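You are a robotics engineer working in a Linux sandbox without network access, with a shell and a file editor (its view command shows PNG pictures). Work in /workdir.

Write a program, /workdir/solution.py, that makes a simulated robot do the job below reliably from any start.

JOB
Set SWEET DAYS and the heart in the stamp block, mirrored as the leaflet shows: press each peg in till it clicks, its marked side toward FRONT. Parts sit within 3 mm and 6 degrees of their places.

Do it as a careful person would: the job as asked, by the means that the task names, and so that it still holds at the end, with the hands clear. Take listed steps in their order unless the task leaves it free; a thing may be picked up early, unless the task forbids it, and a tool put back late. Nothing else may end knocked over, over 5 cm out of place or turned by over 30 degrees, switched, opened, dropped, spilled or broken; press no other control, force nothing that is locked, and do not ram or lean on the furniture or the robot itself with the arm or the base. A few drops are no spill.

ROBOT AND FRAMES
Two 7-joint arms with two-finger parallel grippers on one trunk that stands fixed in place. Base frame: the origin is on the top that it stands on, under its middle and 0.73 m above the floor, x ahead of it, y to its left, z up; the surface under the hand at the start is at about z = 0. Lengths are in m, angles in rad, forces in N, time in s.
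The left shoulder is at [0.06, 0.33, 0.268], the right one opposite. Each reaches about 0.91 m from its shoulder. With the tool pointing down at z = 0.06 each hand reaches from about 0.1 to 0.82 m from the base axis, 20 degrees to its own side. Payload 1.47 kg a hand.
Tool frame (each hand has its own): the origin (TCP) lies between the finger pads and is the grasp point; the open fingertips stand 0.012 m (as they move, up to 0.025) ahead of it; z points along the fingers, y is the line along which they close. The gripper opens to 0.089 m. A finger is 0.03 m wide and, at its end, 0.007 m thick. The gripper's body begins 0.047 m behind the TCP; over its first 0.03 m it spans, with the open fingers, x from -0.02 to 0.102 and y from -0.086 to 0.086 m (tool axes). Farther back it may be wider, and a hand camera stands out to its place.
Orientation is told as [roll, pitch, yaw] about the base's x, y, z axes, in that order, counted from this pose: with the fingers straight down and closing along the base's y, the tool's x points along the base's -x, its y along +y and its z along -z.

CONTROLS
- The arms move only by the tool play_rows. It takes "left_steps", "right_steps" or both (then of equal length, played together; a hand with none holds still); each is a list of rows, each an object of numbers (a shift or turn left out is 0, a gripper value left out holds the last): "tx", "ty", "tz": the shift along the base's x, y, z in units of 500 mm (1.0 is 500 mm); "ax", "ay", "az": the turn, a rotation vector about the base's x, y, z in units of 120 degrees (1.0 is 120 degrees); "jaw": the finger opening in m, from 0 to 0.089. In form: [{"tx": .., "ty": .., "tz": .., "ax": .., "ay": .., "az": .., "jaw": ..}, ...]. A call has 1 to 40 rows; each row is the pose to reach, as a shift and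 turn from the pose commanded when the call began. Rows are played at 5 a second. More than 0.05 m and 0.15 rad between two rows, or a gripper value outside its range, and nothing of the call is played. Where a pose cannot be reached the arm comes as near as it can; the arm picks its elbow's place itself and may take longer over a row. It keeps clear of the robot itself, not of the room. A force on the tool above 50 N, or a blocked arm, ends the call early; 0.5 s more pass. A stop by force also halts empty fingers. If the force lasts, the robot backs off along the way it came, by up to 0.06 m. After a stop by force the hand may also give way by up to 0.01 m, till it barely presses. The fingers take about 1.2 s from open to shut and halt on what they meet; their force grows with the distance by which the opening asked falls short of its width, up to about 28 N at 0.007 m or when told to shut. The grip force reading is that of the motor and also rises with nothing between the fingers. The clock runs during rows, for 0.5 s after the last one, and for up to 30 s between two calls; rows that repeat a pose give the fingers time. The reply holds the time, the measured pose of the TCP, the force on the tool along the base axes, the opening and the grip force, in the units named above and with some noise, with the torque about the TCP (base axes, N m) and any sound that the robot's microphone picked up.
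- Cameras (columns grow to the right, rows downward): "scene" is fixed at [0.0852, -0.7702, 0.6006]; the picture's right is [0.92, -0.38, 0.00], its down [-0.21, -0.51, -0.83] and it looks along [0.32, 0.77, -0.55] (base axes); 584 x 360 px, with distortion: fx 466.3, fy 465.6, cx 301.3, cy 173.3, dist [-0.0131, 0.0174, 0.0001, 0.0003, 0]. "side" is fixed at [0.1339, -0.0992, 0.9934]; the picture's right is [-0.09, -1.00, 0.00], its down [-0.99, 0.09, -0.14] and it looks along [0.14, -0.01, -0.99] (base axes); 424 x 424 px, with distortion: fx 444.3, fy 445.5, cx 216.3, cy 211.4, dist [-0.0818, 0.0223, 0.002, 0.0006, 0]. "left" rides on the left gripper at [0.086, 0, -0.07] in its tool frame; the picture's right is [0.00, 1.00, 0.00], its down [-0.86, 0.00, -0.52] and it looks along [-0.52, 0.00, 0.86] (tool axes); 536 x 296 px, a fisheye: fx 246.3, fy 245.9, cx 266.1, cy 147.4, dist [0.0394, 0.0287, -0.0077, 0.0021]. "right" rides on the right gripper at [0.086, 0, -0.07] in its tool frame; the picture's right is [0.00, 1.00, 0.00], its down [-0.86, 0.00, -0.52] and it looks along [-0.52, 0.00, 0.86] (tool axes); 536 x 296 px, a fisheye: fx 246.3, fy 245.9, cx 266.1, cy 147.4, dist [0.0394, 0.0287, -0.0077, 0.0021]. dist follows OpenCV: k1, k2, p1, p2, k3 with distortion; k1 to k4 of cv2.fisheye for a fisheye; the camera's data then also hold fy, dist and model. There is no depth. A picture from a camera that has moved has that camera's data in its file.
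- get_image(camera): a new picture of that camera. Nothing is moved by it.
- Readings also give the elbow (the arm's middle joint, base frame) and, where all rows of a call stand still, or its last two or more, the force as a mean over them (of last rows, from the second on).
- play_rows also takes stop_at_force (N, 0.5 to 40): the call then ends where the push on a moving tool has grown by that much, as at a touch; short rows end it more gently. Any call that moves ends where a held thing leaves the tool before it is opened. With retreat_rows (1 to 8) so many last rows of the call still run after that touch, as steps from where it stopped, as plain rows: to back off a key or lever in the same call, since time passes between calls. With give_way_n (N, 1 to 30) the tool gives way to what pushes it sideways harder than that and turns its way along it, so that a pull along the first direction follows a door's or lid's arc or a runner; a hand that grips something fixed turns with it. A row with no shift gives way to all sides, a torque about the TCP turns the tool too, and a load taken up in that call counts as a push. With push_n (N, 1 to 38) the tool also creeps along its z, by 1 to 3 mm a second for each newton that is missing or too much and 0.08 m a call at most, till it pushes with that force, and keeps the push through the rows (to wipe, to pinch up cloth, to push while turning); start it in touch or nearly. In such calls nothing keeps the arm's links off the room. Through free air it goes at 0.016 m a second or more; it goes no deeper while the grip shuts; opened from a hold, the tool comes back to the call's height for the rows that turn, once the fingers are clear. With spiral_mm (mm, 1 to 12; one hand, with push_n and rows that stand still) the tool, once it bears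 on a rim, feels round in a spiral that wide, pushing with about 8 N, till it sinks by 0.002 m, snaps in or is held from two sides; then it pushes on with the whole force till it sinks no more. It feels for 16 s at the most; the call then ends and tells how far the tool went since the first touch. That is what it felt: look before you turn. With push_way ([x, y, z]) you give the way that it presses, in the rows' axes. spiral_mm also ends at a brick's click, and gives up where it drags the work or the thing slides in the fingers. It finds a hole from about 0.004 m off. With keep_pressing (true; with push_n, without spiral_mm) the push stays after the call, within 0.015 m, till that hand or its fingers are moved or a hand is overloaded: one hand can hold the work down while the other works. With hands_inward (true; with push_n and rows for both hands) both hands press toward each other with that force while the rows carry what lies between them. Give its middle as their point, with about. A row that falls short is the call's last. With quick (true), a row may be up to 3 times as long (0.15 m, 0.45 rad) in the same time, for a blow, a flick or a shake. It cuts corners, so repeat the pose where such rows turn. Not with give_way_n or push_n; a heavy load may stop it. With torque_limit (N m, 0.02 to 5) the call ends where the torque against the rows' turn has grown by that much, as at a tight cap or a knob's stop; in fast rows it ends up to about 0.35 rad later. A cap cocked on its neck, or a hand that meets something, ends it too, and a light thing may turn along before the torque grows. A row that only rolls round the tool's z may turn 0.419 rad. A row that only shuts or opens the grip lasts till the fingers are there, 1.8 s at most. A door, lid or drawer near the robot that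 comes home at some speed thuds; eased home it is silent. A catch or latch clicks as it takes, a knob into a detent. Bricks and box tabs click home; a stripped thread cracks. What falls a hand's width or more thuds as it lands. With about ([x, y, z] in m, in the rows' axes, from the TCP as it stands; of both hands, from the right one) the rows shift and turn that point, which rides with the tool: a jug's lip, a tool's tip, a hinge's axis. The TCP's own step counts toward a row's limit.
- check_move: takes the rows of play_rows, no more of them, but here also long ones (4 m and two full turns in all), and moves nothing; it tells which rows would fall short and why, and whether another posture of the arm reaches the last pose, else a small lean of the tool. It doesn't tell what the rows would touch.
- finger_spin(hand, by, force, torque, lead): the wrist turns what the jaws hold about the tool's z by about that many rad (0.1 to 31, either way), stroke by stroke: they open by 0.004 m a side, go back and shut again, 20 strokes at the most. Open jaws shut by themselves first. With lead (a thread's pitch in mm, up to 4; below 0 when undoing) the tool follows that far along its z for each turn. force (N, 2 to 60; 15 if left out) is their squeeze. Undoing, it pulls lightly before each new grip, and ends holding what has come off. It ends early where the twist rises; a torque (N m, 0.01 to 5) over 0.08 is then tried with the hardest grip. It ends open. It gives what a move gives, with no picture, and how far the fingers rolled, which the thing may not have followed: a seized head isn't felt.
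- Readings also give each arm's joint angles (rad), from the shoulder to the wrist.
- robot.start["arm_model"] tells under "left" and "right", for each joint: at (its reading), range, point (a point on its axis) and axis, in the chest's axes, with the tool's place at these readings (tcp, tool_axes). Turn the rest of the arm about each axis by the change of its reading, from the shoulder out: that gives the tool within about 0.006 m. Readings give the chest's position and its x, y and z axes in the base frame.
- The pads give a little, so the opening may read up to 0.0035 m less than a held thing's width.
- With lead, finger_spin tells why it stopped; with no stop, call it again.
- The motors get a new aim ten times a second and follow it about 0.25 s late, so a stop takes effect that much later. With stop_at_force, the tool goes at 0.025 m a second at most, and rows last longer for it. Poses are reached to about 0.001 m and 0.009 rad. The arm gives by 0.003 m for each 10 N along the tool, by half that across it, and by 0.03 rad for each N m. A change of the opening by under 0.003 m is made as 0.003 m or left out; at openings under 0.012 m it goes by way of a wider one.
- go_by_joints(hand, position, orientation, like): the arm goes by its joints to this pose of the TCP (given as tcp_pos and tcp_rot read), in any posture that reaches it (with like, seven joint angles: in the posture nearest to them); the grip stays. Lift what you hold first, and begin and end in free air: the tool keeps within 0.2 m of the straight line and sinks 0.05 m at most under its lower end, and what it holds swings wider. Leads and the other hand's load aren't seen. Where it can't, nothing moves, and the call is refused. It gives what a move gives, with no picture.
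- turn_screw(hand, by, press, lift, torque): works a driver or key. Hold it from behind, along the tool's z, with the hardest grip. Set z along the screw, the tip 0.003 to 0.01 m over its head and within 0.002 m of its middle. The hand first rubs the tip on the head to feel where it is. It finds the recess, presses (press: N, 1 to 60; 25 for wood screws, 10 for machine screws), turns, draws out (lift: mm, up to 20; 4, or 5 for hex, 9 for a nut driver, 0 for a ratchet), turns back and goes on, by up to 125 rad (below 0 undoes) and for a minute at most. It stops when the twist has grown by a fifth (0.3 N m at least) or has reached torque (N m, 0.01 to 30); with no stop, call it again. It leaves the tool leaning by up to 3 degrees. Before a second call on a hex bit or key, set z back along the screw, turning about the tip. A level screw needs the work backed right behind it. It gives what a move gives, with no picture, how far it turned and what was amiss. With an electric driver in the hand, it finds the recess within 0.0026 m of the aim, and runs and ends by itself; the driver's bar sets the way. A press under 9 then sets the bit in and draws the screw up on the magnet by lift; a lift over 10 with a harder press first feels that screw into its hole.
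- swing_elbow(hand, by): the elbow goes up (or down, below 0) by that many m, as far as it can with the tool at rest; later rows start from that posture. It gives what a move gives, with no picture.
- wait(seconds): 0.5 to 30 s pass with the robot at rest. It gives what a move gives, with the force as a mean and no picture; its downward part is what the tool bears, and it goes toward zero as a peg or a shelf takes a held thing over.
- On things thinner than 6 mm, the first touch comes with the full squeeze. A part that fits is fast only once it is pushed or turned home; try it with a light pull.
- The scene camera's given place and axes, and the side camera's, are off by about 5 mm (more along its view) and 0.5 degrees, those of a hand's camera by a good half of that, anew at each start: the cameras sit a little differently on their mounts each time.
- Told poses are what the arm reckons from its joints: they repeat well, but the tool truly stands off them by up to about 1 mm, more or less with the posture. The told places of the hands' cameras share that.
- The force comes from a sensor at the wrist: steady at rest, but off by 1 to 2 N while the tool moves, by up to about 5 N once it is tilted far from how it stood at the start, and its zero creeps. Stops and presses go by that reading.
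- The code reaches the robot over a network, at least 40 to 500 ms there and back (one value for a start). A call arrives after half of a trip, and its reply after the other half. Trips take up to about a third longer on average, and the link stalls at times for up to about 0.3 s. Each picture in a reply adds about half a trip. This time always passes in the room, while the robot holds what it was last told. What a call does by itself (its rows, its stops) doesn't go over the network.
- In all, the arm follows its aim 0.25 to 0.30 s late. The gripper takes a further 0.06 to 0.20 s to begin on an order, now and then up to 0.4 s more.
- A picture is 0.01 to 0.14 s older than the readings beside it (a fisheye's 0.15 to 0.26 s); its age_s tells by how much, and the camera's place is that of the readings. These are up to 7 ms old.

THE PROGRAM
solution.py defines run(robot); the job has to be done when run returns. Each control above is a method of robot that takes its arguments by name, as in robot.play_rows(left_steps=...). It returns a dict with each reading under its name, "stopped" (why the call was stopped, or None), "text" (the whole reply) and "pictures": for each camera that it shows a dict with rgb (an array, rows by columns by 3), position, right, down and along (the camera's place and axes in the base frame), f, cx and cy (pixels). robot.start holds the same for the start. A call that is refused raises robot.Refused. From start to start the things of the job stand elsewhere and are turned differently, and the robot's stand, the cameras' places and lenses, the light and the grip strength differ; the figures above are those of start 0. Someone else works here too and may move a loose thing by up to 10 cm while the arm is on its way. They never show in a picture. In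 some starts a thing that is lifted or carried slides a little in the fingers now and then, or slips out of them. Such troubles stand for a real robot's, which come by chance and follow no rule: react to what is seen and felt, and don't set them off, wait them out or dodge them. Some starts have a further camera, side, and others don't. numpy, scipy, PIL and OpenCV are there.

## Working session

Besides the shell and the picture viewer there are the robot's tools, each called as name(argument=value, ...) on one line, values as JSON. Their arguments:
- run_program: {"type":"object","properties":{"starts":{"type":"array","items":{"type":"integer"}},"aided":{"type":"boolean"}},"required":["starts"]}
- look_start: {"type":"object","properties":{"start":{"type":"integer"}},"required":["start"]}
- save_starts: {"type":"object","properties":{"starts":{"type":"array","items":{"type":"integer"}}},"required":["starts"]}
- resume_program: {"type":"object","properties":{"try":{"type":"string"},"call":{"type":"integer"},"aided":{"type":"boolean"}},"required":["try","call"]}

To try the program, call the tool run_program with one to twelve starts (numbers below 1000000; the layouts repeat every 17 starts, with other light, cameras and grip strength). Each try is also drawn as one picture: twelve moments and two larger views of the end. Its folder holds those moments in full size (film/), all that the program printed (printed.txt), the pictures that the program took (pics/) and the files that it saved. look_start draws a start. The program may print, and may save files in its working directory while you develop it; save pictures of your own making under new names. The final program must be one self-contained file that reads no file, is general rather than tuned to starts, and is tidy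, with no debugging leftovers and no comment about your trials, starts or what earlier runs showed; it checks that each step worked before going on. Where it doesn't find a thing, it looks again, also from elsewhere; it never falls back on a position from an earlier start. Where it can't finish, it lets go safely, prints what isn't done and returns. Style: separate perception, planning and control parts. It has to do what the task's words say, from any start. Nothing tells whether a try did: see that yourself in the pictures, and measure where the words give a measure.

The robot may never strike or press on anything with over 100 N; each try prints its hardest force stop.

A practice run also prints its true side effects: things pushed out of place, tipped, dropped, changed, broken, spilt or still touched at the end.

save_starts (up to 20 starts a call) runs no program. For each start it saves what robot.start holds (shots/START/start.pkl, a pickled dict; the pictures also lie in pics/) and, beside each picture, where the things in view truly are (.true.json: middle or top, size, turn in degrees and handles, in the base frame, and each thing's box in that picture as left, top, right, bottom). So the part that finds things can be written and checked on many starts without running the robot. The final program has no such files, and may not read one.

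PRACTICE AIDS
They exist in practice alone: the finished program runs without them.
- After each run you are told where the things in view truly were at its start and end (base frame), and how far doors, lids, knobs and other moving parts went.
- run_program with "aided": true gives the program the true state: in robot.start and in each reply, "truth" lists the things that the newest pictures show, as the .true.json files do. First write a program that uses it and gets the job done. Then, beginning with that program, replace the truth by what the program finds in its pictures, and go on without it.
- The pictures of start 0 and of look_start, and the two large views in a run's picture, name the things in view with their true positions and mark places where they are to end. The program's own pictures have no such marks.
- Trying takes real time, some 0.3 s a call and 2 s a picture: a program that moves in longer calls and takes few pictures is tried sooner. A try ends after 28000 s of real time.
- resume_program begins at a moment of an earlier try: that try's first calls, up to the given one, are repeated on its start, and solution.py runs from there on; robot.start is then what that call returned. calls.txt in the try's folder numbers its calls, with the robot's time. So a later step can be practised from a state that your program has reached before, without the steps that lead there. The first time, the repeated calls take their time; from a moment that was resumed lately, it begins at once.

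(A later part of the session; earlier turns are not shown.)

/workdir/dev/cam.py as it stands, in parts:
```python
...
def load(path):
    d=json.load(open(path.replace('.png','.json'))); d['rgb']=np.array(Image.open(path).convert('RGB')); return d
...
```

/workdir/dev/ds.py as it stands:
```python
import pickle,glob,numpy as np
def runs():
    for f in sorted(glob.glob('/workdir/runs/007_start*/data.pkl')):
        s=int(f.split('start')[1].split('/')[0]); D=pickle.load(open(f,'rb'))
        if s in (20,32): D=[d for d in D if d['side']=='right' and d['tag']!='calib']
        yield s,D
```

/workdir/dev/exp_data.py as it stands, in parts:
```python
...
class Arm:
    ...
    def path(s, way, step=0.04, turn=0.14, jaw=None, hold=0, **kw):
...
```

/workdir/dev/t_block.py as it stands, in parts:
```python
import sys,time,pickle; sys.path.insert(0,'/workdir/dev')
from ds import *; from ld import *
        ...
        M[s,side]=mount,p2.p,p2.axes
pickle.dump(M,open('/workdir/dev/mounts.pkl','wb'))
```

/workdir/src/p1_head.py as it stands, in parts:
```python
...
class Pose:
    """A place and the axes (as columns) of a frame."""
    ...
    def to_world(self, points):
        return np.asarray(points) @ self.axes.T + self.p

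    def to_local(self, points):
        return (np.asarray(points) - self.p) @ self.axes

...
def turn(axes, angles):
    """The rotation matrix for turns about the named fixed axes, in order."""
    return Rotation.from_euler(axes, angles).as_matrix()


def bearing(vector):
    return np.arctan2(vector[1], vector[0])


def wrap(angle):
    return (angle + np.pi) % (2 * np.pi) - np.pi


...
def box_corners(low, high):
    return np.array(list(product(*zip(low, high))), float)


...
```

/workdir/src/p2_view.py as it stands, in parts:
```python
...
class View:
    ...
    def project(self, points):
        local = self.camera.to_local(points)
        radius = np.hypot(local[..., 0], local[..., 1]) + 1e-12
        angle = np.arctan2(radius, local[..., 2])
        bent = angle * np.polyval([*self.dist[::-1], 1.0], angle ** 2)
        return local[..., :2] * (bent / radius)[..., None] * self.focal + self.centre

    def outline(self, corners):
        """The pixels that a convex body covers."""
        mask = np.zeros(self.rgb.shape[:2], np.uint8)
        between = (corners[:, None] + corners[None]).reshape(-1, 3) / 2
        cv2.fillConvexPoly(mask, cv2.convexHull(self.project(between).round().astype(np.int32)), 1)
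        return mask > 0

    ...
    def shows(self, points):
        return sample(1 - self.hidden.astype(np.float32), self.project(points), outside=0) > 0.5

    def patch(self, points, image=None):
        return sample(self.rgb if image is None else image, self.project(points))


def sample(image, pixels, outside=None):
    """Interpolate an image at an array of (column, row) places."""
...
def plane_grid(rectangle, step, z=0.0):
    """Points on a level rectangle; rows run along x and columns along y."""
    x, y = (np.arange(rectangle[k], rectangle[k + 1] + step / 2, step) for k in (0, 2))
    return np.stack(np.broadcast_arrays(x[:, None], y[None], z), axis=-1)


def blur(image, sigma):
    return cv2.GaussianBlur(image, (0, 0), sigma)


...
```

```bash
cd /workdir; cat > src/p3_pegs.py <<'EOF'


# --------------------------------------------------------------------------
# Perception: where the loose pegs are
# --------------------------------------------------------------------------

PEG_CORNERS = box_corners(-PEG_HALF, PEG_HALF)
FACE_NORMALS = np.vstack([np.eye(3), -np.eye(3)])
ON_FACE = PEG_CORNERS @ FACE_NORMALS.T > 0
PEG_EDGES = np.array([(a, b) for a in range(8) for b in range(a) if (ON_FACE[a] & ON_FACE[b]).sum() == 2])
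EDGE_FACES = ON_FACE[PEG_EDGES[:, 0]] & ON_FACE[PEG_EDGES[:, 1]]
FACE_CORNERS = np.array([np.flatnonzero(corners) for corners in ON_FACE.T])
ON_ITS_SIDE = turn("y", np.pi / 2)


def block_bodies(block, filled):
    """The fence, the block and the pegs set in it, each as the corners of a box."""
    floor = MAT_Z - BLOCK_Z
    boxes = [box_corners([*FENCE[::2], floor], [*FENCE[1::2], floor + FENCE_HEIGHT]),
             box_corners([*BLOCK_BASE[::2], floor], [*BLOCK_BASE[1::2], 0])]
    boxes += [1.1 * PEG_CORNERS + seat(k).p for k in filled]
    return [block.to_world(box) for box in boxes]


def seat(index):
    """The pose of a peg that is home in its socket, in the block's frame."""
    return Pose(SOCKETS[index] + UP * (PEG_HALF[2] - SOCKET_DEPTH), np.eye(3))


class MatView:
    """A view with what stands out from the mat worked out."""

    def __init__(self, view, block, filled):
        self.view = view
        covered = view.hidden.copy()
        for body in block_bodies(block, filled):
            covered |= view.outline(body)
        on_board = np.zeros(covered.shape, np.uint8)
        ground = plane_grid(BOARD + np.array([1, -1, 1, -1]) * 10 * MM, 10 * MM, MAT_Z - BLOCK_Z)
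        rim = np.vstack([ground[0], ground[:, -1], ground[-1, ::-1], ground[::-1, 0]])
        cv2.fillPoly(on_board, [view.project(block.to_world(rim)).round().astype(np.int32)], 1)
        mat = (on_board > 0) & ~covered
        smooth = blur(view.rgb, 0.8)
        usual = np.median(smooth[mat], axis=0) if mat.any() else smooth.mean(axis=(0, 1))
        background = cv2.medianBlur(np.where(mat[..., None], smooth, usual).astype(np.uint8), 91)
        self.tone = np.log((smooth + 8) / (background + 8.0)).astype(np.float32)
        light = self.tone.mean(axis=2)
        tint = np.linalg.norm(self.tone - light[..., None], axis=2)
        contrast = (tint / 0.2) ** 2 + (np.maximum(light, 0) / 0.35) ** 2
        self.known = (~covered).astype(np.float32)
        self.stands_out = np.where(covered, 0, np.tanh(contrast - 1)).astype(np.float32)
        self.on_mat = mat


def peg_spots(mat_view, block):
    """Places on the board where something of a peg's size stands out."""
    step = 2 * MM
    grid = block.to_world(plane_grid(BOARD, step, MAT_Z - BLOCK_Z + 10 * MM))
    pixels = mat_view.view.project(grid)
    found = sample(np.where(mat_view.on_mat, mat_view.stands_out, -1).astype(np.float32), pixels, outside=-1)
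    found = blur(np.maximum(found, 0), 5 * MM / step)
    spots = []
    while found.max() > 0.45 and len(spots) < 25:
        row, column = np.unravel_index(found.argmax(), found.shape)
        spots.append(grid[row, column])
        cv2.circle(found, (int(column), int(row)), round(17 * MM / step), 0, -1)
    return spots


def resting_poses(places, lying):
    """Middles and axes of pegs that rest on the mat, from rows of (x, y, yaw)."""
    height = MAT_Z + PEG_HALF[0 if lying else 2]
    middles = np.column_stack([places[:, :2], np.full(len(places), height)])
    axes = Rotation.from_rotvec(places[:, 2:] * UP).as_matrix()
    return middles, axes @ ON_ITS_SIDE if lying else axes


def shape_score(mat_view, middles, axes, gap):
    """How well each pose explains the picture: a peg's faces stand out, and its edges show."""
    view = mat_view.view
    corners = view.project(middles[:, None] + PEG_CORNERS @ axes.transpose(0, 2, 1))
    eye = np.einsum("ni,nij->nj", view.camera.p - middles, axes)
    facing = eye @ FACE_NORMALS.T > np.tile(PEG_HALF, 2)

    quads = corners[:, FACE_CORNERS]
    u, v = (a.ravel() for a in np.meshgrid(*[np.linspace(0.125, 0.875, 4)] * 2))
    inner = np.column_stack([(1 - u) * (1 - v), (1 - u) * v, u * (1 - v), u * v]) @ quads
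    first, second = quads[:, :, 3] - quads[:, :, 0], quads[:, :, 2] - quads[:, :, 1]
    area = 0.5 * np.abs(first[..., 0] * second[..., 1] - first[..., 1] * second[..., 0]) * facing
    covered = (sample(mat_view.stands_out, inner, outside=0).mean(axis=2) * area).sum(axis=1)

    starts = corners[:, PEG_EDGES[:, 0]]
    spans = corners[:, PEG_EDGES[:, 1]] - starts
    length = np.linalg.norm(spans, axis=2) + 1e-9
    across = (gap * spans[..., ::-1] * [1, -1] / length[..., None])[:, :, None]
    along = starts[:, :, None] + np.linspace(0.12, 0.88, 5)[:, None] * spans[:, :, None]
    step = np.linalg.norm(sample(mat_view.tone, along + across) - sample(mat_view.tone, along - across), axis=3)
    shown = (np.tanh(step / 0.6) - 0.35) * sample(mat_view.known, along, outside=0)
    edges = (shown.mean(axis=2) * length * (facing @ EDGE_FACES.T)).sum(axis=1)

    size = 2 * PEG_HALF[0] * view.focal[0] / np.linalg.norm(eye, axis=1).mean()
    return covered / (2 * size ** 2) + edges / (8 * size)


def fit_shape(mat_views, spot, lying):
    """The best pose near a spot for a standing or a lying peg, as (score, pose)."""
    def best_of(places, gap, count):
        middles, axes = resting_poses(places, lying)
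        scores = sum(shape_score(view, middles, axes, gap) for view in mat_views) / len(mat_views)
        order = np.argsort(-scores)[:count]
        return places[order], scores[order]

    shifts = np.arange(-7.5, 8, 2.5) * MM
    yaws = np.radians(np.arange(0, 180 if lying else 90, 15))
    places, _ = best_of(np.array(list(product(spot[0] + shifts, spot[1] + shifts, yaws))), 2.2, 12)
    steps = np.array(list(product((-1, 0, 1), repeat=3))) * [1.3 * MM, 1.3 * MM, np.radians(7)]
    for scale, gap, count in ((1, 1.6, 6), (1, 1.3, 3), (0.5, 1.1, 2), (0.5, 1.1, 1), (0.25, 1.1, 1), (0.12, 1.1, 1)):
        nearby = np.unique((places[:, None] + scale * steps).reshape(-1, 3).round(7), axis=0)
        places, scores = best_of(nearby, gap, count)
    middles, axes = resting_poses(places, lying)
    return scores[0], Pose(middles[0], axes[0])
EOF
cat > dev/t_shape.py <<'EOF'
import sys,time,pickle; sys.path.insert(0,'/workdir/dev')
from ds import *; from ld import *
import cv2
np.set_printoptions(precision=1,suppress=True,linewidth=200)
M=pickle.load(open('dev/mounts.pkl','rb'))
tags=sys.argv[1].split(',')
out=[];tiles=[]
def draw(v,pose,name,sc=3,half=40):
    c=v.project(pose.p); A=np.array([[sc,0,-sc*(c[0]-half)],[0,sc,-sc*(c[1]-half)]],float)
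    im=cv2.warpAffine(v.rgb.astype(np.uint8),A,(2*half*sc,2*half*sc),flags=cv2.INTER_CUBIC)
    q=v.project(pose.to_world(S.PEG_CORNERS))*sc+A[:,2]
    for p in q: cv2.circle(im,tuple(int(round(x)) for x in p),2,(0,255,0),-1)
    cv2.putText(im,name,(2,12),0,0.4,(255,255,0)); return im
for s,D in runs():
    for i,d in enumerate(D):
        if (s,d['side']) not in M or d['tag'] not in tags: continue
        mount,p,ax=M[s,d['side']]; block=S.Pose(p,ax); v=view(d,mount); t0=time.time()
        mv=S.MatView(v,block,[]); spots=S.peg_spots(mv,block); t1=time.time()
        T=[t for t in d['truth'] if 'peg' in t['name']]; C=np.array([t['centre'] for t in T])
        if d['tag']=='hover': spots=[min(spots,key=lambda x:np.linalg.norm((x-d['p'])[:2]))]
        else:
            miss=[t['name'][:4] for t in T if min(np.linalg.norm((x-t['centre'])[:2]) for x in spots)>0.012 and v.shows(np.array(t['centre'])+S.PEG_CORNERS).all()]
            extra=[(x[:2]*1000).round() for x in spots if np.linalg.norm((C-x)[:,:2],axis=1).min()>0.012]
            if miss or extra: print(s,i,d['side'],d['tag'],'miss',miss,'extra',extra)
        for x in spots:
            t=T[np.linalg.norm((C-x)[:,:2],axis=1).argmin()]
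            f=[S.fit_shape([mv],x,l) for l in (0,1)]; l=int(f[1][0]>f[0][0]); pose=f[l][1]
            e=(pose.p-t['centre'])[:2]*1000; ly=int(t['tilt']>45)
            ye=(np.degrees(S.bearing(pose.axes[:,1]))-t['yaw']+45)%90-45
            out.append((s,i,l,ly,e[0],e[1],ye,f[l][0],f[l][0]-f[1-l][0],np.linalg.norm((x-t['centre'])[:2])*1000,np.linalg.norm(pose.p-v.camera.p)))
            if l!=ly or np.linalg.norm(e)>2.5+(d['tag']!='hover')*2 or abs(ye)>6+(d['tag']!='hover')*8:
                tiles.append(draw(v,pose,'%d/%d l%d t%d %.1f %.0f s%.2f m%.2f'%(s,i,l,ly,np.linalg.norm(e),ye,f[l][0],out[-1][8])))
A=np.array(out); ok=A[:,2]==A[:,3]
print(len(A),'wrong class',(~ok).sum(),'err',np.percentile(np.hypot(A[ok,4],A[ok,5]),[50,90,100]),'yaw',np.percentile(abs(A[ok,6]),[50,90,100]),'score',np.percentile(A[:,7]*100,[0,5,50,100]),'margin',np.percentile(A[ok,8]*100,[0,5,50]),'seed',np.percentile(A[:,9],[50,90,100]),time.time()-t1,t1-t0,len(tiles))
tiles=tiles[:28]
if tiles:
    while len(tiles)%7: tiles.append(tiles[0]*0)
    cv2.imwrite('pics/m.png',np.vstack([np.hstack(tiles[i:i+7]) for i in range(0,len(tiles),7)])[...,::-1])
EOF
time python dev/t_shape.py hover
```

```text
130 wrong class 3 err [ 1.1  1.9 58.1] yaw [ 1.   3.5 41.4] score [ 37.8  64.6 101.8 155.2] margin [ 0.9  7.5 21.9] seed [ 4.3 11.7 60.5] 0.0160367488861084 0.020447731018066406 7
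real	0m5.703s
user	0m5.703s
sys	0m0.164s
```

View /workdir/pics/m.png

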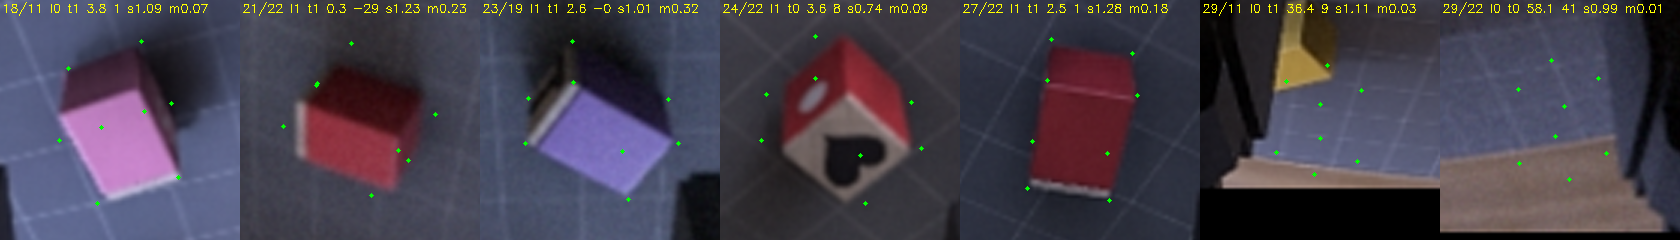

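```bash
cd /workdir; cat > dev/t_fg.py <<'EOF'
import sys,time,pickle; sys.path.insert(0,'/workdir/dev')
from ds import *; from ld import *
import cv2
M=pickle.load(open('dev/mounts.pkl','rb')); R=dict(runs())
rows=[]
for a in sys.argv[1:]:
    s,i=map(int,a.split('/')); d=R[s][i]
    mount,p,ax=M[s,d['side']]; block=S.Pose(p,ax); v=view(d,mount); mv=S.MatView(v,block,[])
    f=np.repeat(((mv.stands_out+1)*127)[...,None],3,2)
    for x in S.peg_spots(mv,block): cv2.circle(f,tuple(int(k) for k in v.project(x)),3,(255,0,0),-1)
    rows.append(np.hstack([v.rgb,f]))
while len(rows)%2: rows.append(rows[0]*0)
im=np.vstack([np.hstack(rows[i:i+2]) for i in range(0,len(rows),2)]).astype(np.uint8)
cv2.imwrite('pics/m.png',cv2.resize(im,None,fx=0.9,fy=0.9)[...,::-1])
EOF
python dev/t_fg.py 18/11 21/22 24/22 29/11 29/22 29/0 27/0 31/0
```

```text
(no output)
```

View /workdir/pics/m.png

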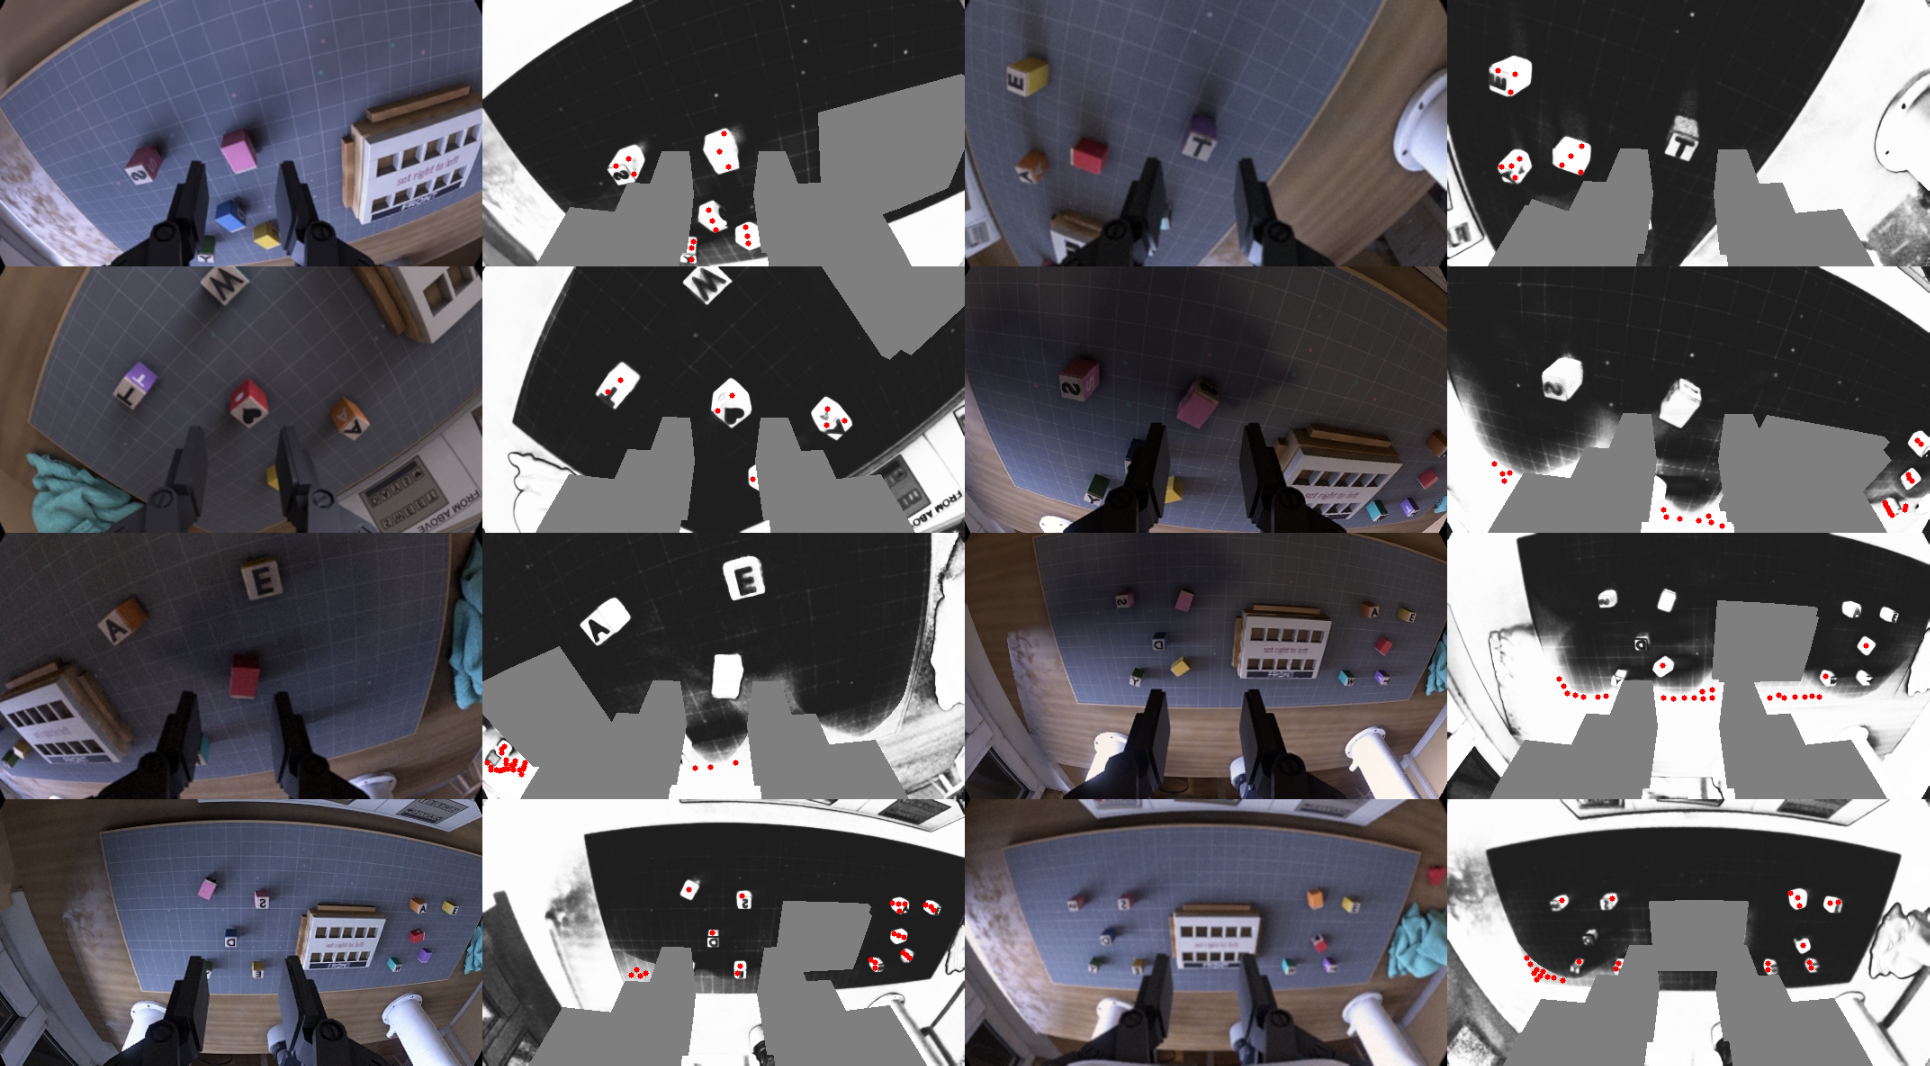

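```bash
cd /workdir; python - <<'EOF'
s=open('src/p3_pegs.py').read()
a=s.index('        smooth = blur(view.rgb, 0.8)'); b=s.index('def resting_poses')
s=s[:a]+'''        self.on_mat = (on_board > 0) & ~covered
        self.known = (~covered).astype(np.float32)

        peg_size = 2 * PEG_HALF[0] * view.focal[0] / (view.camera.p[2] - MAT_Z)
        smooth = blur(view.rgb, 0.7)
        weight = self.on_mat[..., None] * np.ones(3, np.float32) + 1e-6
        filled_in = blur(smooth * weight, 0.5 * peg_size) / blur(weight, 0.5 * peg_size)
        plain = np.where(self.on_mat[..., None], smooth, filled_in).astype(np.uint8)
        ratio = (smooth + 8) / (cv2.medianBlur(plain, int(1.6 * peg_size) * 2 + 1) + np.float32(8))
        self.tone = np.log(ratio)

        light = ratio.mean(axis=2)
        tint = np.linalg.norm(ratio - light[..., None], axis=2) / np.sqrt(light)
        contrast = np.hypot(tint / 0.18, np.maximum(light - 1, 0) / 0.45) * self.known
        level = np.maximum(1, 0.45 * cv2.dilate(contrast, np.ones((5, 5))))
        solid = cv2.morphologyEx(np.tanh((contrast / level) ** 2 - 1).astype(np.float32), cv2.MORPH_CLOSE,
                                 cv2.getStructuringElement(cv2.MORPH_ELLIPSE, (int(peg_size / 4) * 2 + 1,) * 2))
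        self.stands_out = solid * self.known


def find_shapes(mat_view, block):
    """The poses of the peg-shaped things on the board, each with its score."""
    view, step = mat_view.view, 2 * MM
    grid = block.to_world(plane_grid(BOARD, step, MAT_Z - BLOCK_Z + 12 * MM))
    pixels = view.project(grid)
    rays = grid - view.camera.p
    steep = np.linalg.norm(rays[..., :2], axis=2) < -1.6 * rays[..., 2]
    left = np.maximum(mat_view.stands_out, 0) * mat_view.on_mat
    shapes = []
    for _ in range(24):
        blobs = blur(sample(left, pixels, outside=0), 6 * MM / step) * steep
        if blobs.max() < 0.3:
            break
        spot = grid[np.unravel_index(blobs.argmax(), blobs.shape)]
        score, pose = max((fit_shape(mat_view, spot, lying) for lying in (False, True)), key=lambda fit: fit[0])
        left[view.outline(spot + 0.7 * PEG_CORNERS)] = 0
        if score > 0.3 and all(np.linalg.norm(pose.p - other.p) > 16 * MM for _, other in shapes):
            shapes.append((score, pose))
            left[view.outline(pose.to_world(1.3 * PEG_CORNERS))] = 0
    return shapes


'''+s[b:]
s=s.replace("        mat = (on_board > 0) & ~covered\n","")
s=s.replace("def fit_shape(mat_views,","def fit_shape(mat_view,").replace("sum(shape_score(view, middles, axes, gap) for view in mat_views) / len(mat_views)","shape_score(mat_view, middles, axes, gap)")
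s=s.replace("return covered / (2 * size ** 2) + edges / (8 * size)","return covered / (5 * size ** 2) + edges / (6 * size)")
open('src/p3_pegs.py','w').write(s)
s=open('dev/t_shape.py').read()
s=s.replace("spots=S.peg_spots(mv,block);","sh=S.find_shapes(mv,block); spots=[x[1].p for x in sh];").replace("fit_shape([mv]","fit_shape(mv")
s=s.replace("        else:\n","        if 1:\n").replace("        if d['tag']=='hover': spots=[min(spots,key=lambda x:np.linalg.norm((x-d['p'])[:2]))]\n","")
s=s.replace("S.PEG_CORNERS).all()]","S.PEG_CORNERS).all() and np.linalg.norm((v.camera.p-t['centre'])[:2])<1.2*(v.camera.p[2]-0.03) and S.sample(mv.known,v.project(np.array(t['centre'])))>.5]")
s=s.replace("extra=[(x[:2]*1000).round() for x in spots if np.linalg.norm((C-x)[:,:2],axis=1).min()>0.012]","extra=[((x.p[:2]*1000).round(),round(sc,2)) for sc,x in sh if np.linalg.norm((C-x.p)[:,:2],axis=1).min()>0.012]")
s=s.replace("        for x in spots:","        if d['tag']=='hover': spots=[min(spots,key=lambda x:np.linalg.norm((x-d['p'])[:2]))]\n        for x in spots:")
open('dev/t_shape.py','w').write(s)
s=open('dev/t_fg.py').read()
s=s.replace("for x in S.peg_spots(mv,block):","for x in [q[1].p for q in S.find_shapes(mv,block)]:")
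open('dev/t_fg.py','w').write(s)
EOF
time python dev/t_shape.py hover; cp pics/m.png pics/m1.png;  python dev/t_shape.py survey,station
```

```text
17 16 right hover miss ['purp'] extra []
23 18 right hover miss [] extra [(array([ 376., -228.]), np.float64(0.55))]
23 19 right hover miss [] extra [(array([ 250., -227.]), np.float64(0.69))]
130 wrong class 0 err [0.9 1.6 2.4] yaw [1.  3.5 8. ] score [ 36.   53.5  76.  108.4] margin [ 6.9 13.5 27.2] seed [0.9 1.6 2.4] 0.01697540283203125 0.10748958587646484 2
17 10 right survey miss ['blue'] extra []
18 17 right station miss [] extra [(array([432., 268.]), np.float64(0.42))]
24 12 right survey miss ['blue'] extra []
26 10 right survey miss ['blue'] extra []
31 0 left survey miss ['blue', 'gree'] extra []
33 12 right survey miss [] extra [(array([242., 240.]), np.float64(0.58))]
337 wrong class 8 err [1.3 2.9 6.6] yaw [ 2.6  8.9 44.5] score [ 32.7  50.8  83.4 123.4] margin [ 0.2  2.8 16.6] seed [ 1.3  4.3 12.6] 0.12328791618347168 0.15747427940368652 29
real	0m17.129s
user	0m17.190s
sys	0m0.104s
```

```bash
cd /workdir; cp pics/m.png pics/m2.png; python dev/t_fg.py 17/16 23/18 24/12 31/0 29/11 29/0
```

```text
(no output)
```

View /workdir/pics/m.png

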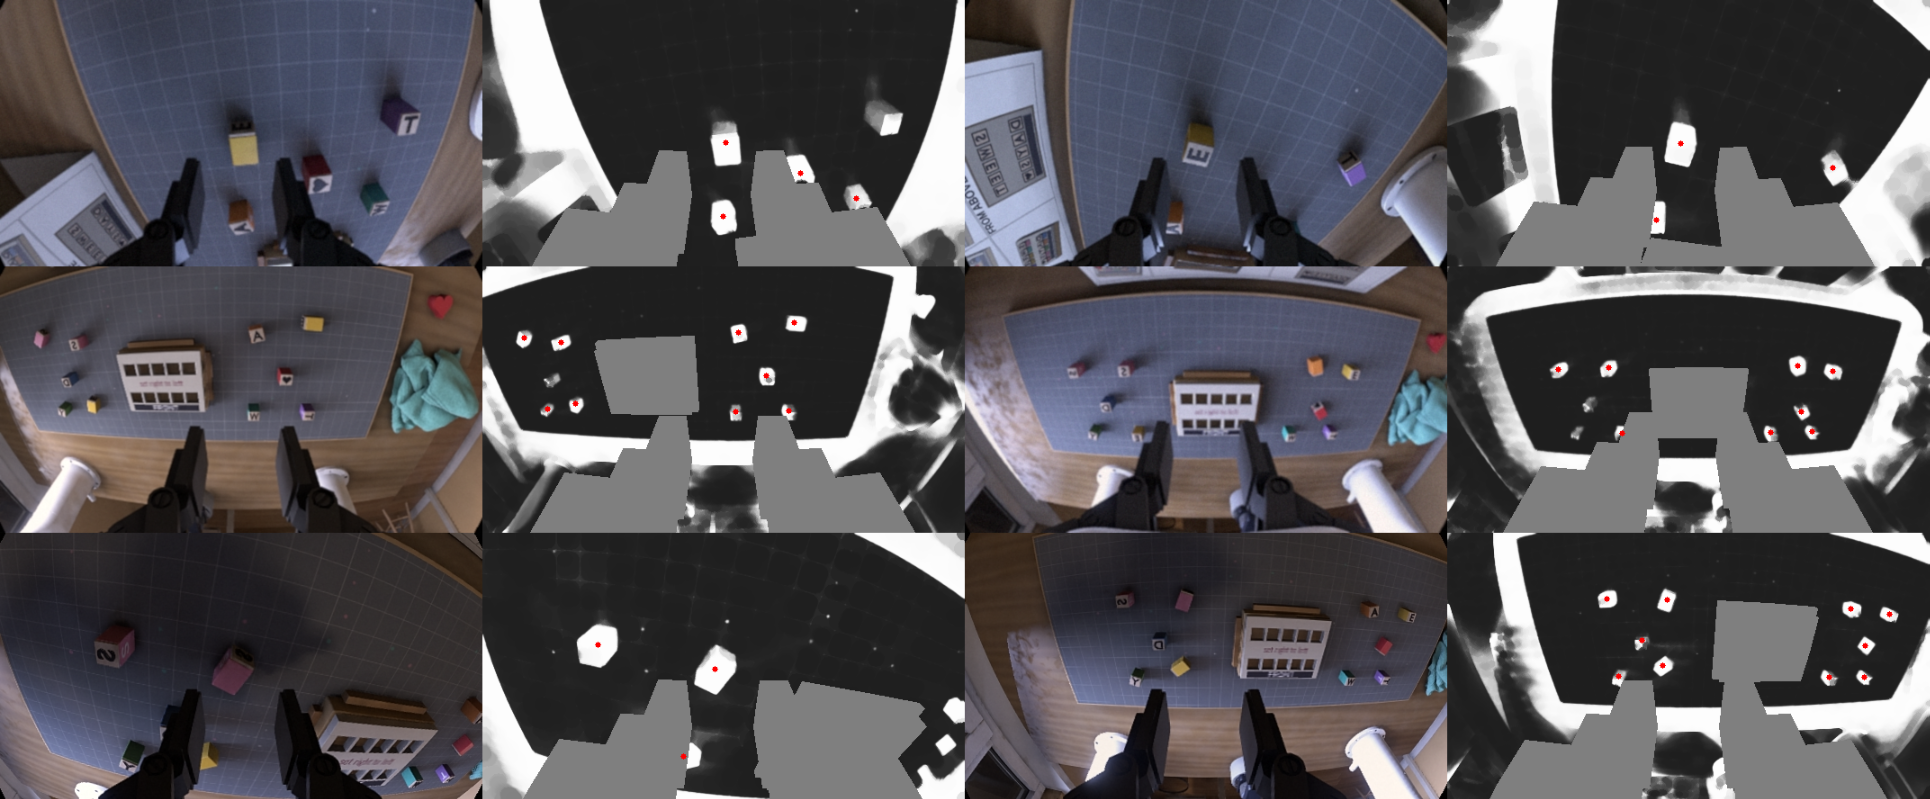

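View /workdir/pics/m2.png

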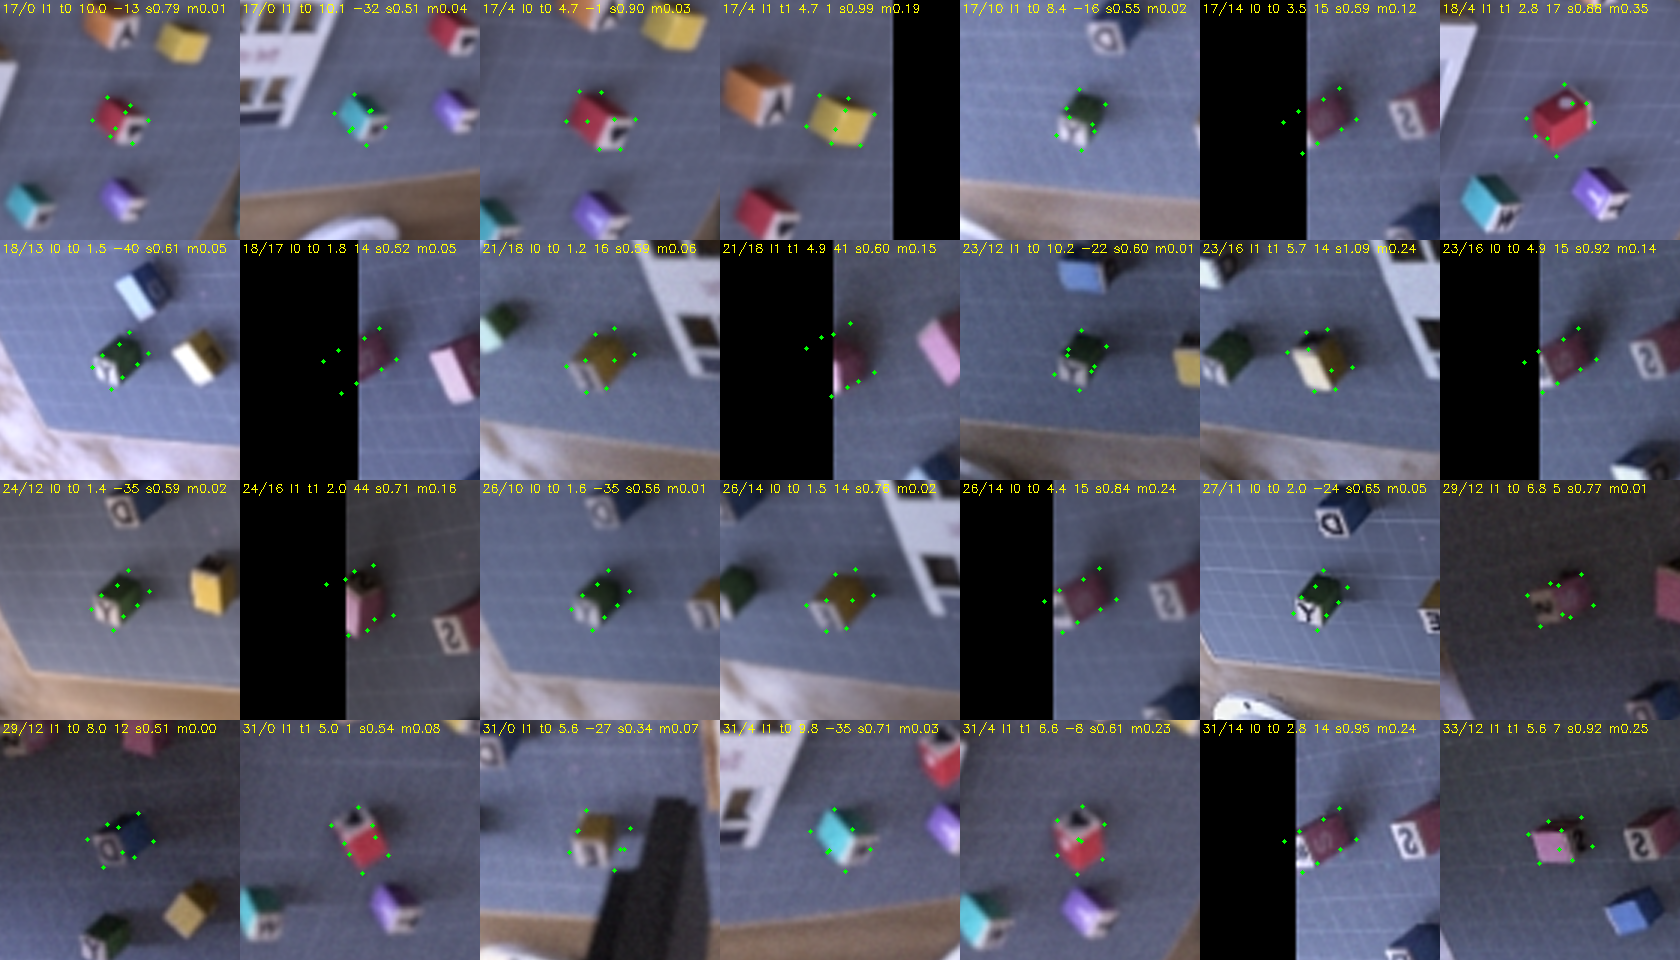

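```bash
cd /workdir; python - <<'EOF'
s=open('src/p3_pegs.py').read()
s=s.replace("contrast = np.hypot(tint / 0.18, np.maximum(light - 1, 0) / 0.45) * self.known","contrast = np.hypot(tint / 0.18, np.where(light > 1, (light - 1) / 0.45, (1 - light) / 0.65)) * self.known")
open('src/p3_pegs.py','w').write(s)
EOF
python dev/t_shape.py hover; python dev/t_shape.py survey,station
cat > dev/t_faces.py <<'EOF'
import sys,time,pickle; sys.path.insert(0,'/workdir/dev')
from ds import *; from ld import *
import cv2
M=pickle.load(open('dev/mounts.pkl','rb'))
acc={}; fits=[]
for s,D in runs():
    for i,d in enumerate(D):
        if (s,d['side']) not in M: continue
        mount,p,ax=M[s,d['side']]; block=S.Pose(p,ax); v=view(d,mount); mv=S.MatView(v,block,[])
        T=[t for t in d['truth'] if 'peg' in t['name']]; C=np.array([t['centre'] for t in T])
        for sc,pose in S.find_shapes(mv,block):
            t=T[np.linalg.norm((C-pose.p)[:,:2],axis=1).argmin()]
            if np.linalg.norm(pose.p-t['centre'])>0.012: continue
            fits.append((s,i,d['tag'],sc,pose.p,pose.axes,t))
            if t['tilt']>20 or abs(pose.axes[2,2])<.5 or np.linalg.norm(pose.p-v.camera.p)>0.2 or not v.shows(pose.to_world(S.PEG_CORNERS*1.1)).all(): continue
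            k=round(S.wrap(np.radians(t['yaw']+90)-S.bearing(pose.axes[:,0]))/(np.pi/2)); pose=S.Pose(pose.p,pose.axes@S.turn('z',k*np.pi/2))
            a=np.arange(-12,12,0.2)*1e-3; b=np.arange(-16,16,0.2)*1e-3
            eye=pose.to_local(v.camera.p); e=eye/np.linalg.norm(eye)
            top=np.stack(np.broadcast_arrays(-a[:,None],-a[None],0.0135),-1)
            F=[('top',top,e[2])]
            for j in range(4):
                Rj=S.turn('z',j*np.pi/2); F.append(('mark' if j==0 else 'side',np.stack(np.broadcast_arrays(-0.009,-a[None],-b[:,None]),-1)@Rj.T,-e@Rj[:,0]))
            for n,g,c in F:
                if c>0.4:
                    im=v.patch(pose.to_world(g)); w=(c/np.linalg.norm(eye)*0.15)**4
                    acc.setdefault((t['name'].split()[0],n),[]).append((im*w/im[30:-30,30:-30].mean(),w))
pickle.dump(fits,open('dev/fits.pkl','wb'))
names=['pink','teal','yellow','purple','blue','orange','green','red']; rows=[]
for n in('top','mark','side'):
    row=[]
    for c in names:
        L=acc.get((c,n),[]); im=sum(x[0] for x in L)/sum(x[1] for x in L)*115 if L else np.zeros((120 if n=='top' else 160,120,3))
        im=cv2.resize(im.clip(0,255).astype(np.uint8),None,fx=2,fy=2); cv2.putText(im,str(len(L)),(2,12),0,.4,(255,255,0))
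        for m in range(0,im.shape[0],20): im[m,:4]=255
        for m in range(0,im.shape[1],20): im[-4:,m]=255
        row.append(im)
    rows.append(np.hstack(row))
cv2.imwrite('pics/m.png',np.vstack(rows)[...,::-1]); pickle.dump(acc,open('dev/faces.pkl','wb'))
EOF
python dev/t_faces.py
```

```text
23 18 right hover miss [] extra [(array([ 376., -228.]), np.float64(0.55))]
23 19 right hover miss [] extra [(array([ 250., -227.]), np.float64(0.74))]
31 18 right hover miss [] extra [(array([ 262., -125.]), np.float64(0.43))]
130 wrong class 0 err [0.9 1.6 2.4] yaw [1.  3.5 8. ] score [ 39.9  55.1  77.5 110.8] margin [ 7.6 13.2 27.2] seed [0.9 1.6 2.4] 0.016445398330688477 0.10485672950744629 2
18 17 right station miss [] extra [(array([432., 268.]), np.float64(0.46))]
31 0 left survey miss ['blue'] extra []
349 wrong class 9 err [1.3 3.1 6.7] yaw [ 2.7  9.7 41.4] score [ 33.2  54.4  85.3 123.5] margin [ 0.   3.5 16.6] seed [ 1.3  3.6 12.5] 0.1282491683959961 0.16961240768432617 38
```

View /workdir/pics/m.png

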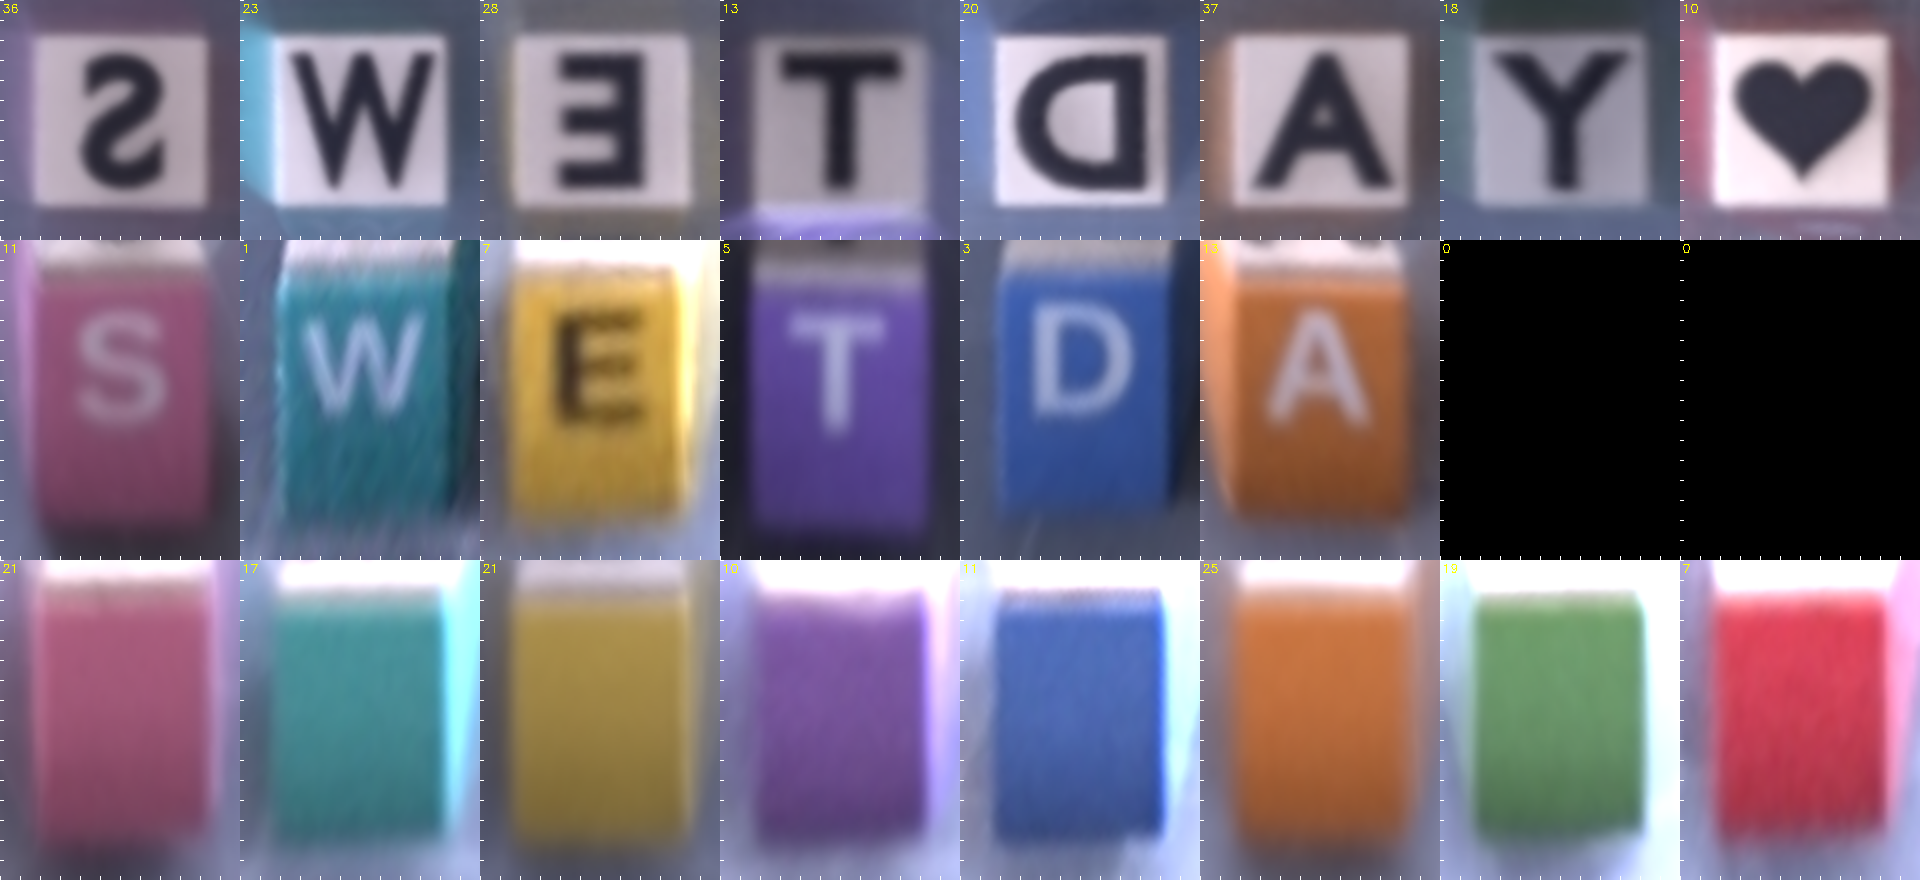

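```bash
cd /workdir; cat > dev/t_col.py <<'EOF'
import sys,time,pickle; sys.path.insert(0,'/workdir/dev')
from ds import *; from ld import *
import cv2
M=pickle.load(open('dev/mounts.pkl','rb')); R=dict(runs()); fits=pickle.load(open('dev/fits.pkl','rb'))
names=['pink','teal','yellow','purple','blue','orange','green','red']
col=dict(zip(names,[(255,120,200),(0,220,220),(255,255,0),(170,60,255),(50,90,255),(255,140,0),(0,200,0),(255,0,0)]))
im=np.zeros((800,1600,3),np.uint8); V={}; W={}; pts={}
for s,i,tag,sc,p,ax,t in fits:
    d=R[s][i]; mount,bp,bax=M[s,d['side']]
    if (s,i) not in V: V[s,i]=view(d,mount)
    if (s,d['side']) not in W:
        d0=[x for x in R[s] if x['side']==d['side'] and x['tag']=='calib'][1]; v0=view(d0,mount)
        W[s,d['side']]=np.median(v0.patch(S.Pose(bp,bax).to_world(S.plane_grid((0.037,0.046,-.05,.05),.002))).reshape(-1,3),0)
    v=V[s,i]; pose=S.Pose(p,ax)
    if not v.shows(pose.to_world(S.PEG_CORNERS)).all(): continue
    eye=pose.to_local(v.camera.p); e=eye/np.linalg.norm(eye); a=np.arange(-6,6.1,1)*1e-3; b=np.arange(-9,9.1,1)*1e-3
    tot=0
    for j in range(4):
        Rj=S.turn('z',j*np.pi/2); c=-e@Rj[:,0]
        if c<0.15: continue
        g=np.stack(np.broadcast_arrays(-0.009,-a[None],-b[:,None]),-1)@Rj.T
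        m=np.median(v.patch(pose.to_world(g)).reshape(-1,3),0); w=W[s,d['side']]
        tot=tot+c*np.log((np.array([m,m/w*w.mean()])+8))
        tot=tot-tot.mean(1,keepdims=True)
    if np.isscalar(tot): continue
    for k in (0,1):
        x=tot[k]; u=np.array([(2*x[0]-x[1]-x[2])/6**.5,(x[1]-x[2])/2**.5]); n=t['name'].split()[0]
        cv2.circle(im,(int(400+800*k+u[0]*330),int(400-u[1]*330)),3 if tag=='hover' else 1,col[n],-1)
        if k: pts.setdefault(n,[]).append(np.degrees(np.arctan2(u[1],u[0])))
for k in (0,1): cv2.drawMarker(im,(400+800*k,400),(255,255,255))
cv2.imwrite('pics/m.png',im[...,::-1])
for n,p in pts.items(): p=np.array(p); p=p%360 if n in('teal',) else p; print(n,len(p),np.percentile(p,[0,2,50,98,100]).round())
print({k:(v/v.mean()).round(2).tolist() for k,v in W.items()})
EOF
python dev/t_col.py
```

```text
orange 107 [20. 22. 30. 34. 34.]
yellow 163 [41. 43. 48. 52. 53.]
red 113 [-15. -13.  -7.  -2.   0.]
pink 174 [-49. -42. -23.  -3.   5.]
teal 84 [167. 168. 176. 184. 187.]
green 67 [ 19.  34. 109. 141. 146.]
blue 108 [-158. -151. -144. -127. -108.]
purple 67 [-107. -106.  -92.  -29.   20.]
{(17, 'left'): [0.9399999976158142, 0.9599999785423279, 1.100000023841858], (17, 'right'): [0.9300000071525574, 0.9599999785423279, 1.1100000143051147], (18, 'left'): [0.9200000166893005, 0.949999988079071, 1.1200000047683716], (18, 'right'): [0.9100000262260437, 0.949999988079071, 1.1399999856948853], (21, 'left'): [0.9399999976158142, 0.9599999785423279, 1.100000023841858], (21, 'right'): [0.9399999976158142, 0.9700000286102295, 1.090000033378601], (23, 'left'): [0.9300000071525574, 0.9599999785423279, 1.100000023841858], (23, 'right'): [0.9200000166893005, 0.9700000286102295, 1.1100000143051147], (24, 'left'): [0.9800000190734863, 0.9800000190734863, 1.0399999618530273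], (24, 'right'): [1.0299999713897705, 0.9800000190734863, 1.0], (26, 'left'): [0.9300000071525574, 0.9599999785423279, 1.1100000143051147], (26, 'right'): [0.949999988079071, 0.9700000286102295, 1.0800000429153442], (27, 'left'): [0.9200000166893005, 0.9599999785423279, 1.1100000143051147], (27, 'right'): [0.9399999976158142, 0.9700000286102295, 1.100000023841858], (29, 'left'): [1.0099999904632568, 0.9599999785423279, 1.0199999809265137], (29, 'right'): [1.0, 0.9599999785423279, 1.0399999618530273], (31, 'left'): [0.9599999785423279, 0.9599999785423279, 1.090000033378601], (31, 'right'): [0.9300000071525574, 0.9599999785423279, 1.1100000143051147], (33, 'left'): [0.949999988079071, 0.9599999785423279, 1.090000033378601], (33, 'right'): [0.9200000166893005, 0.9700000286102295, 1.1100000143051147]}
```

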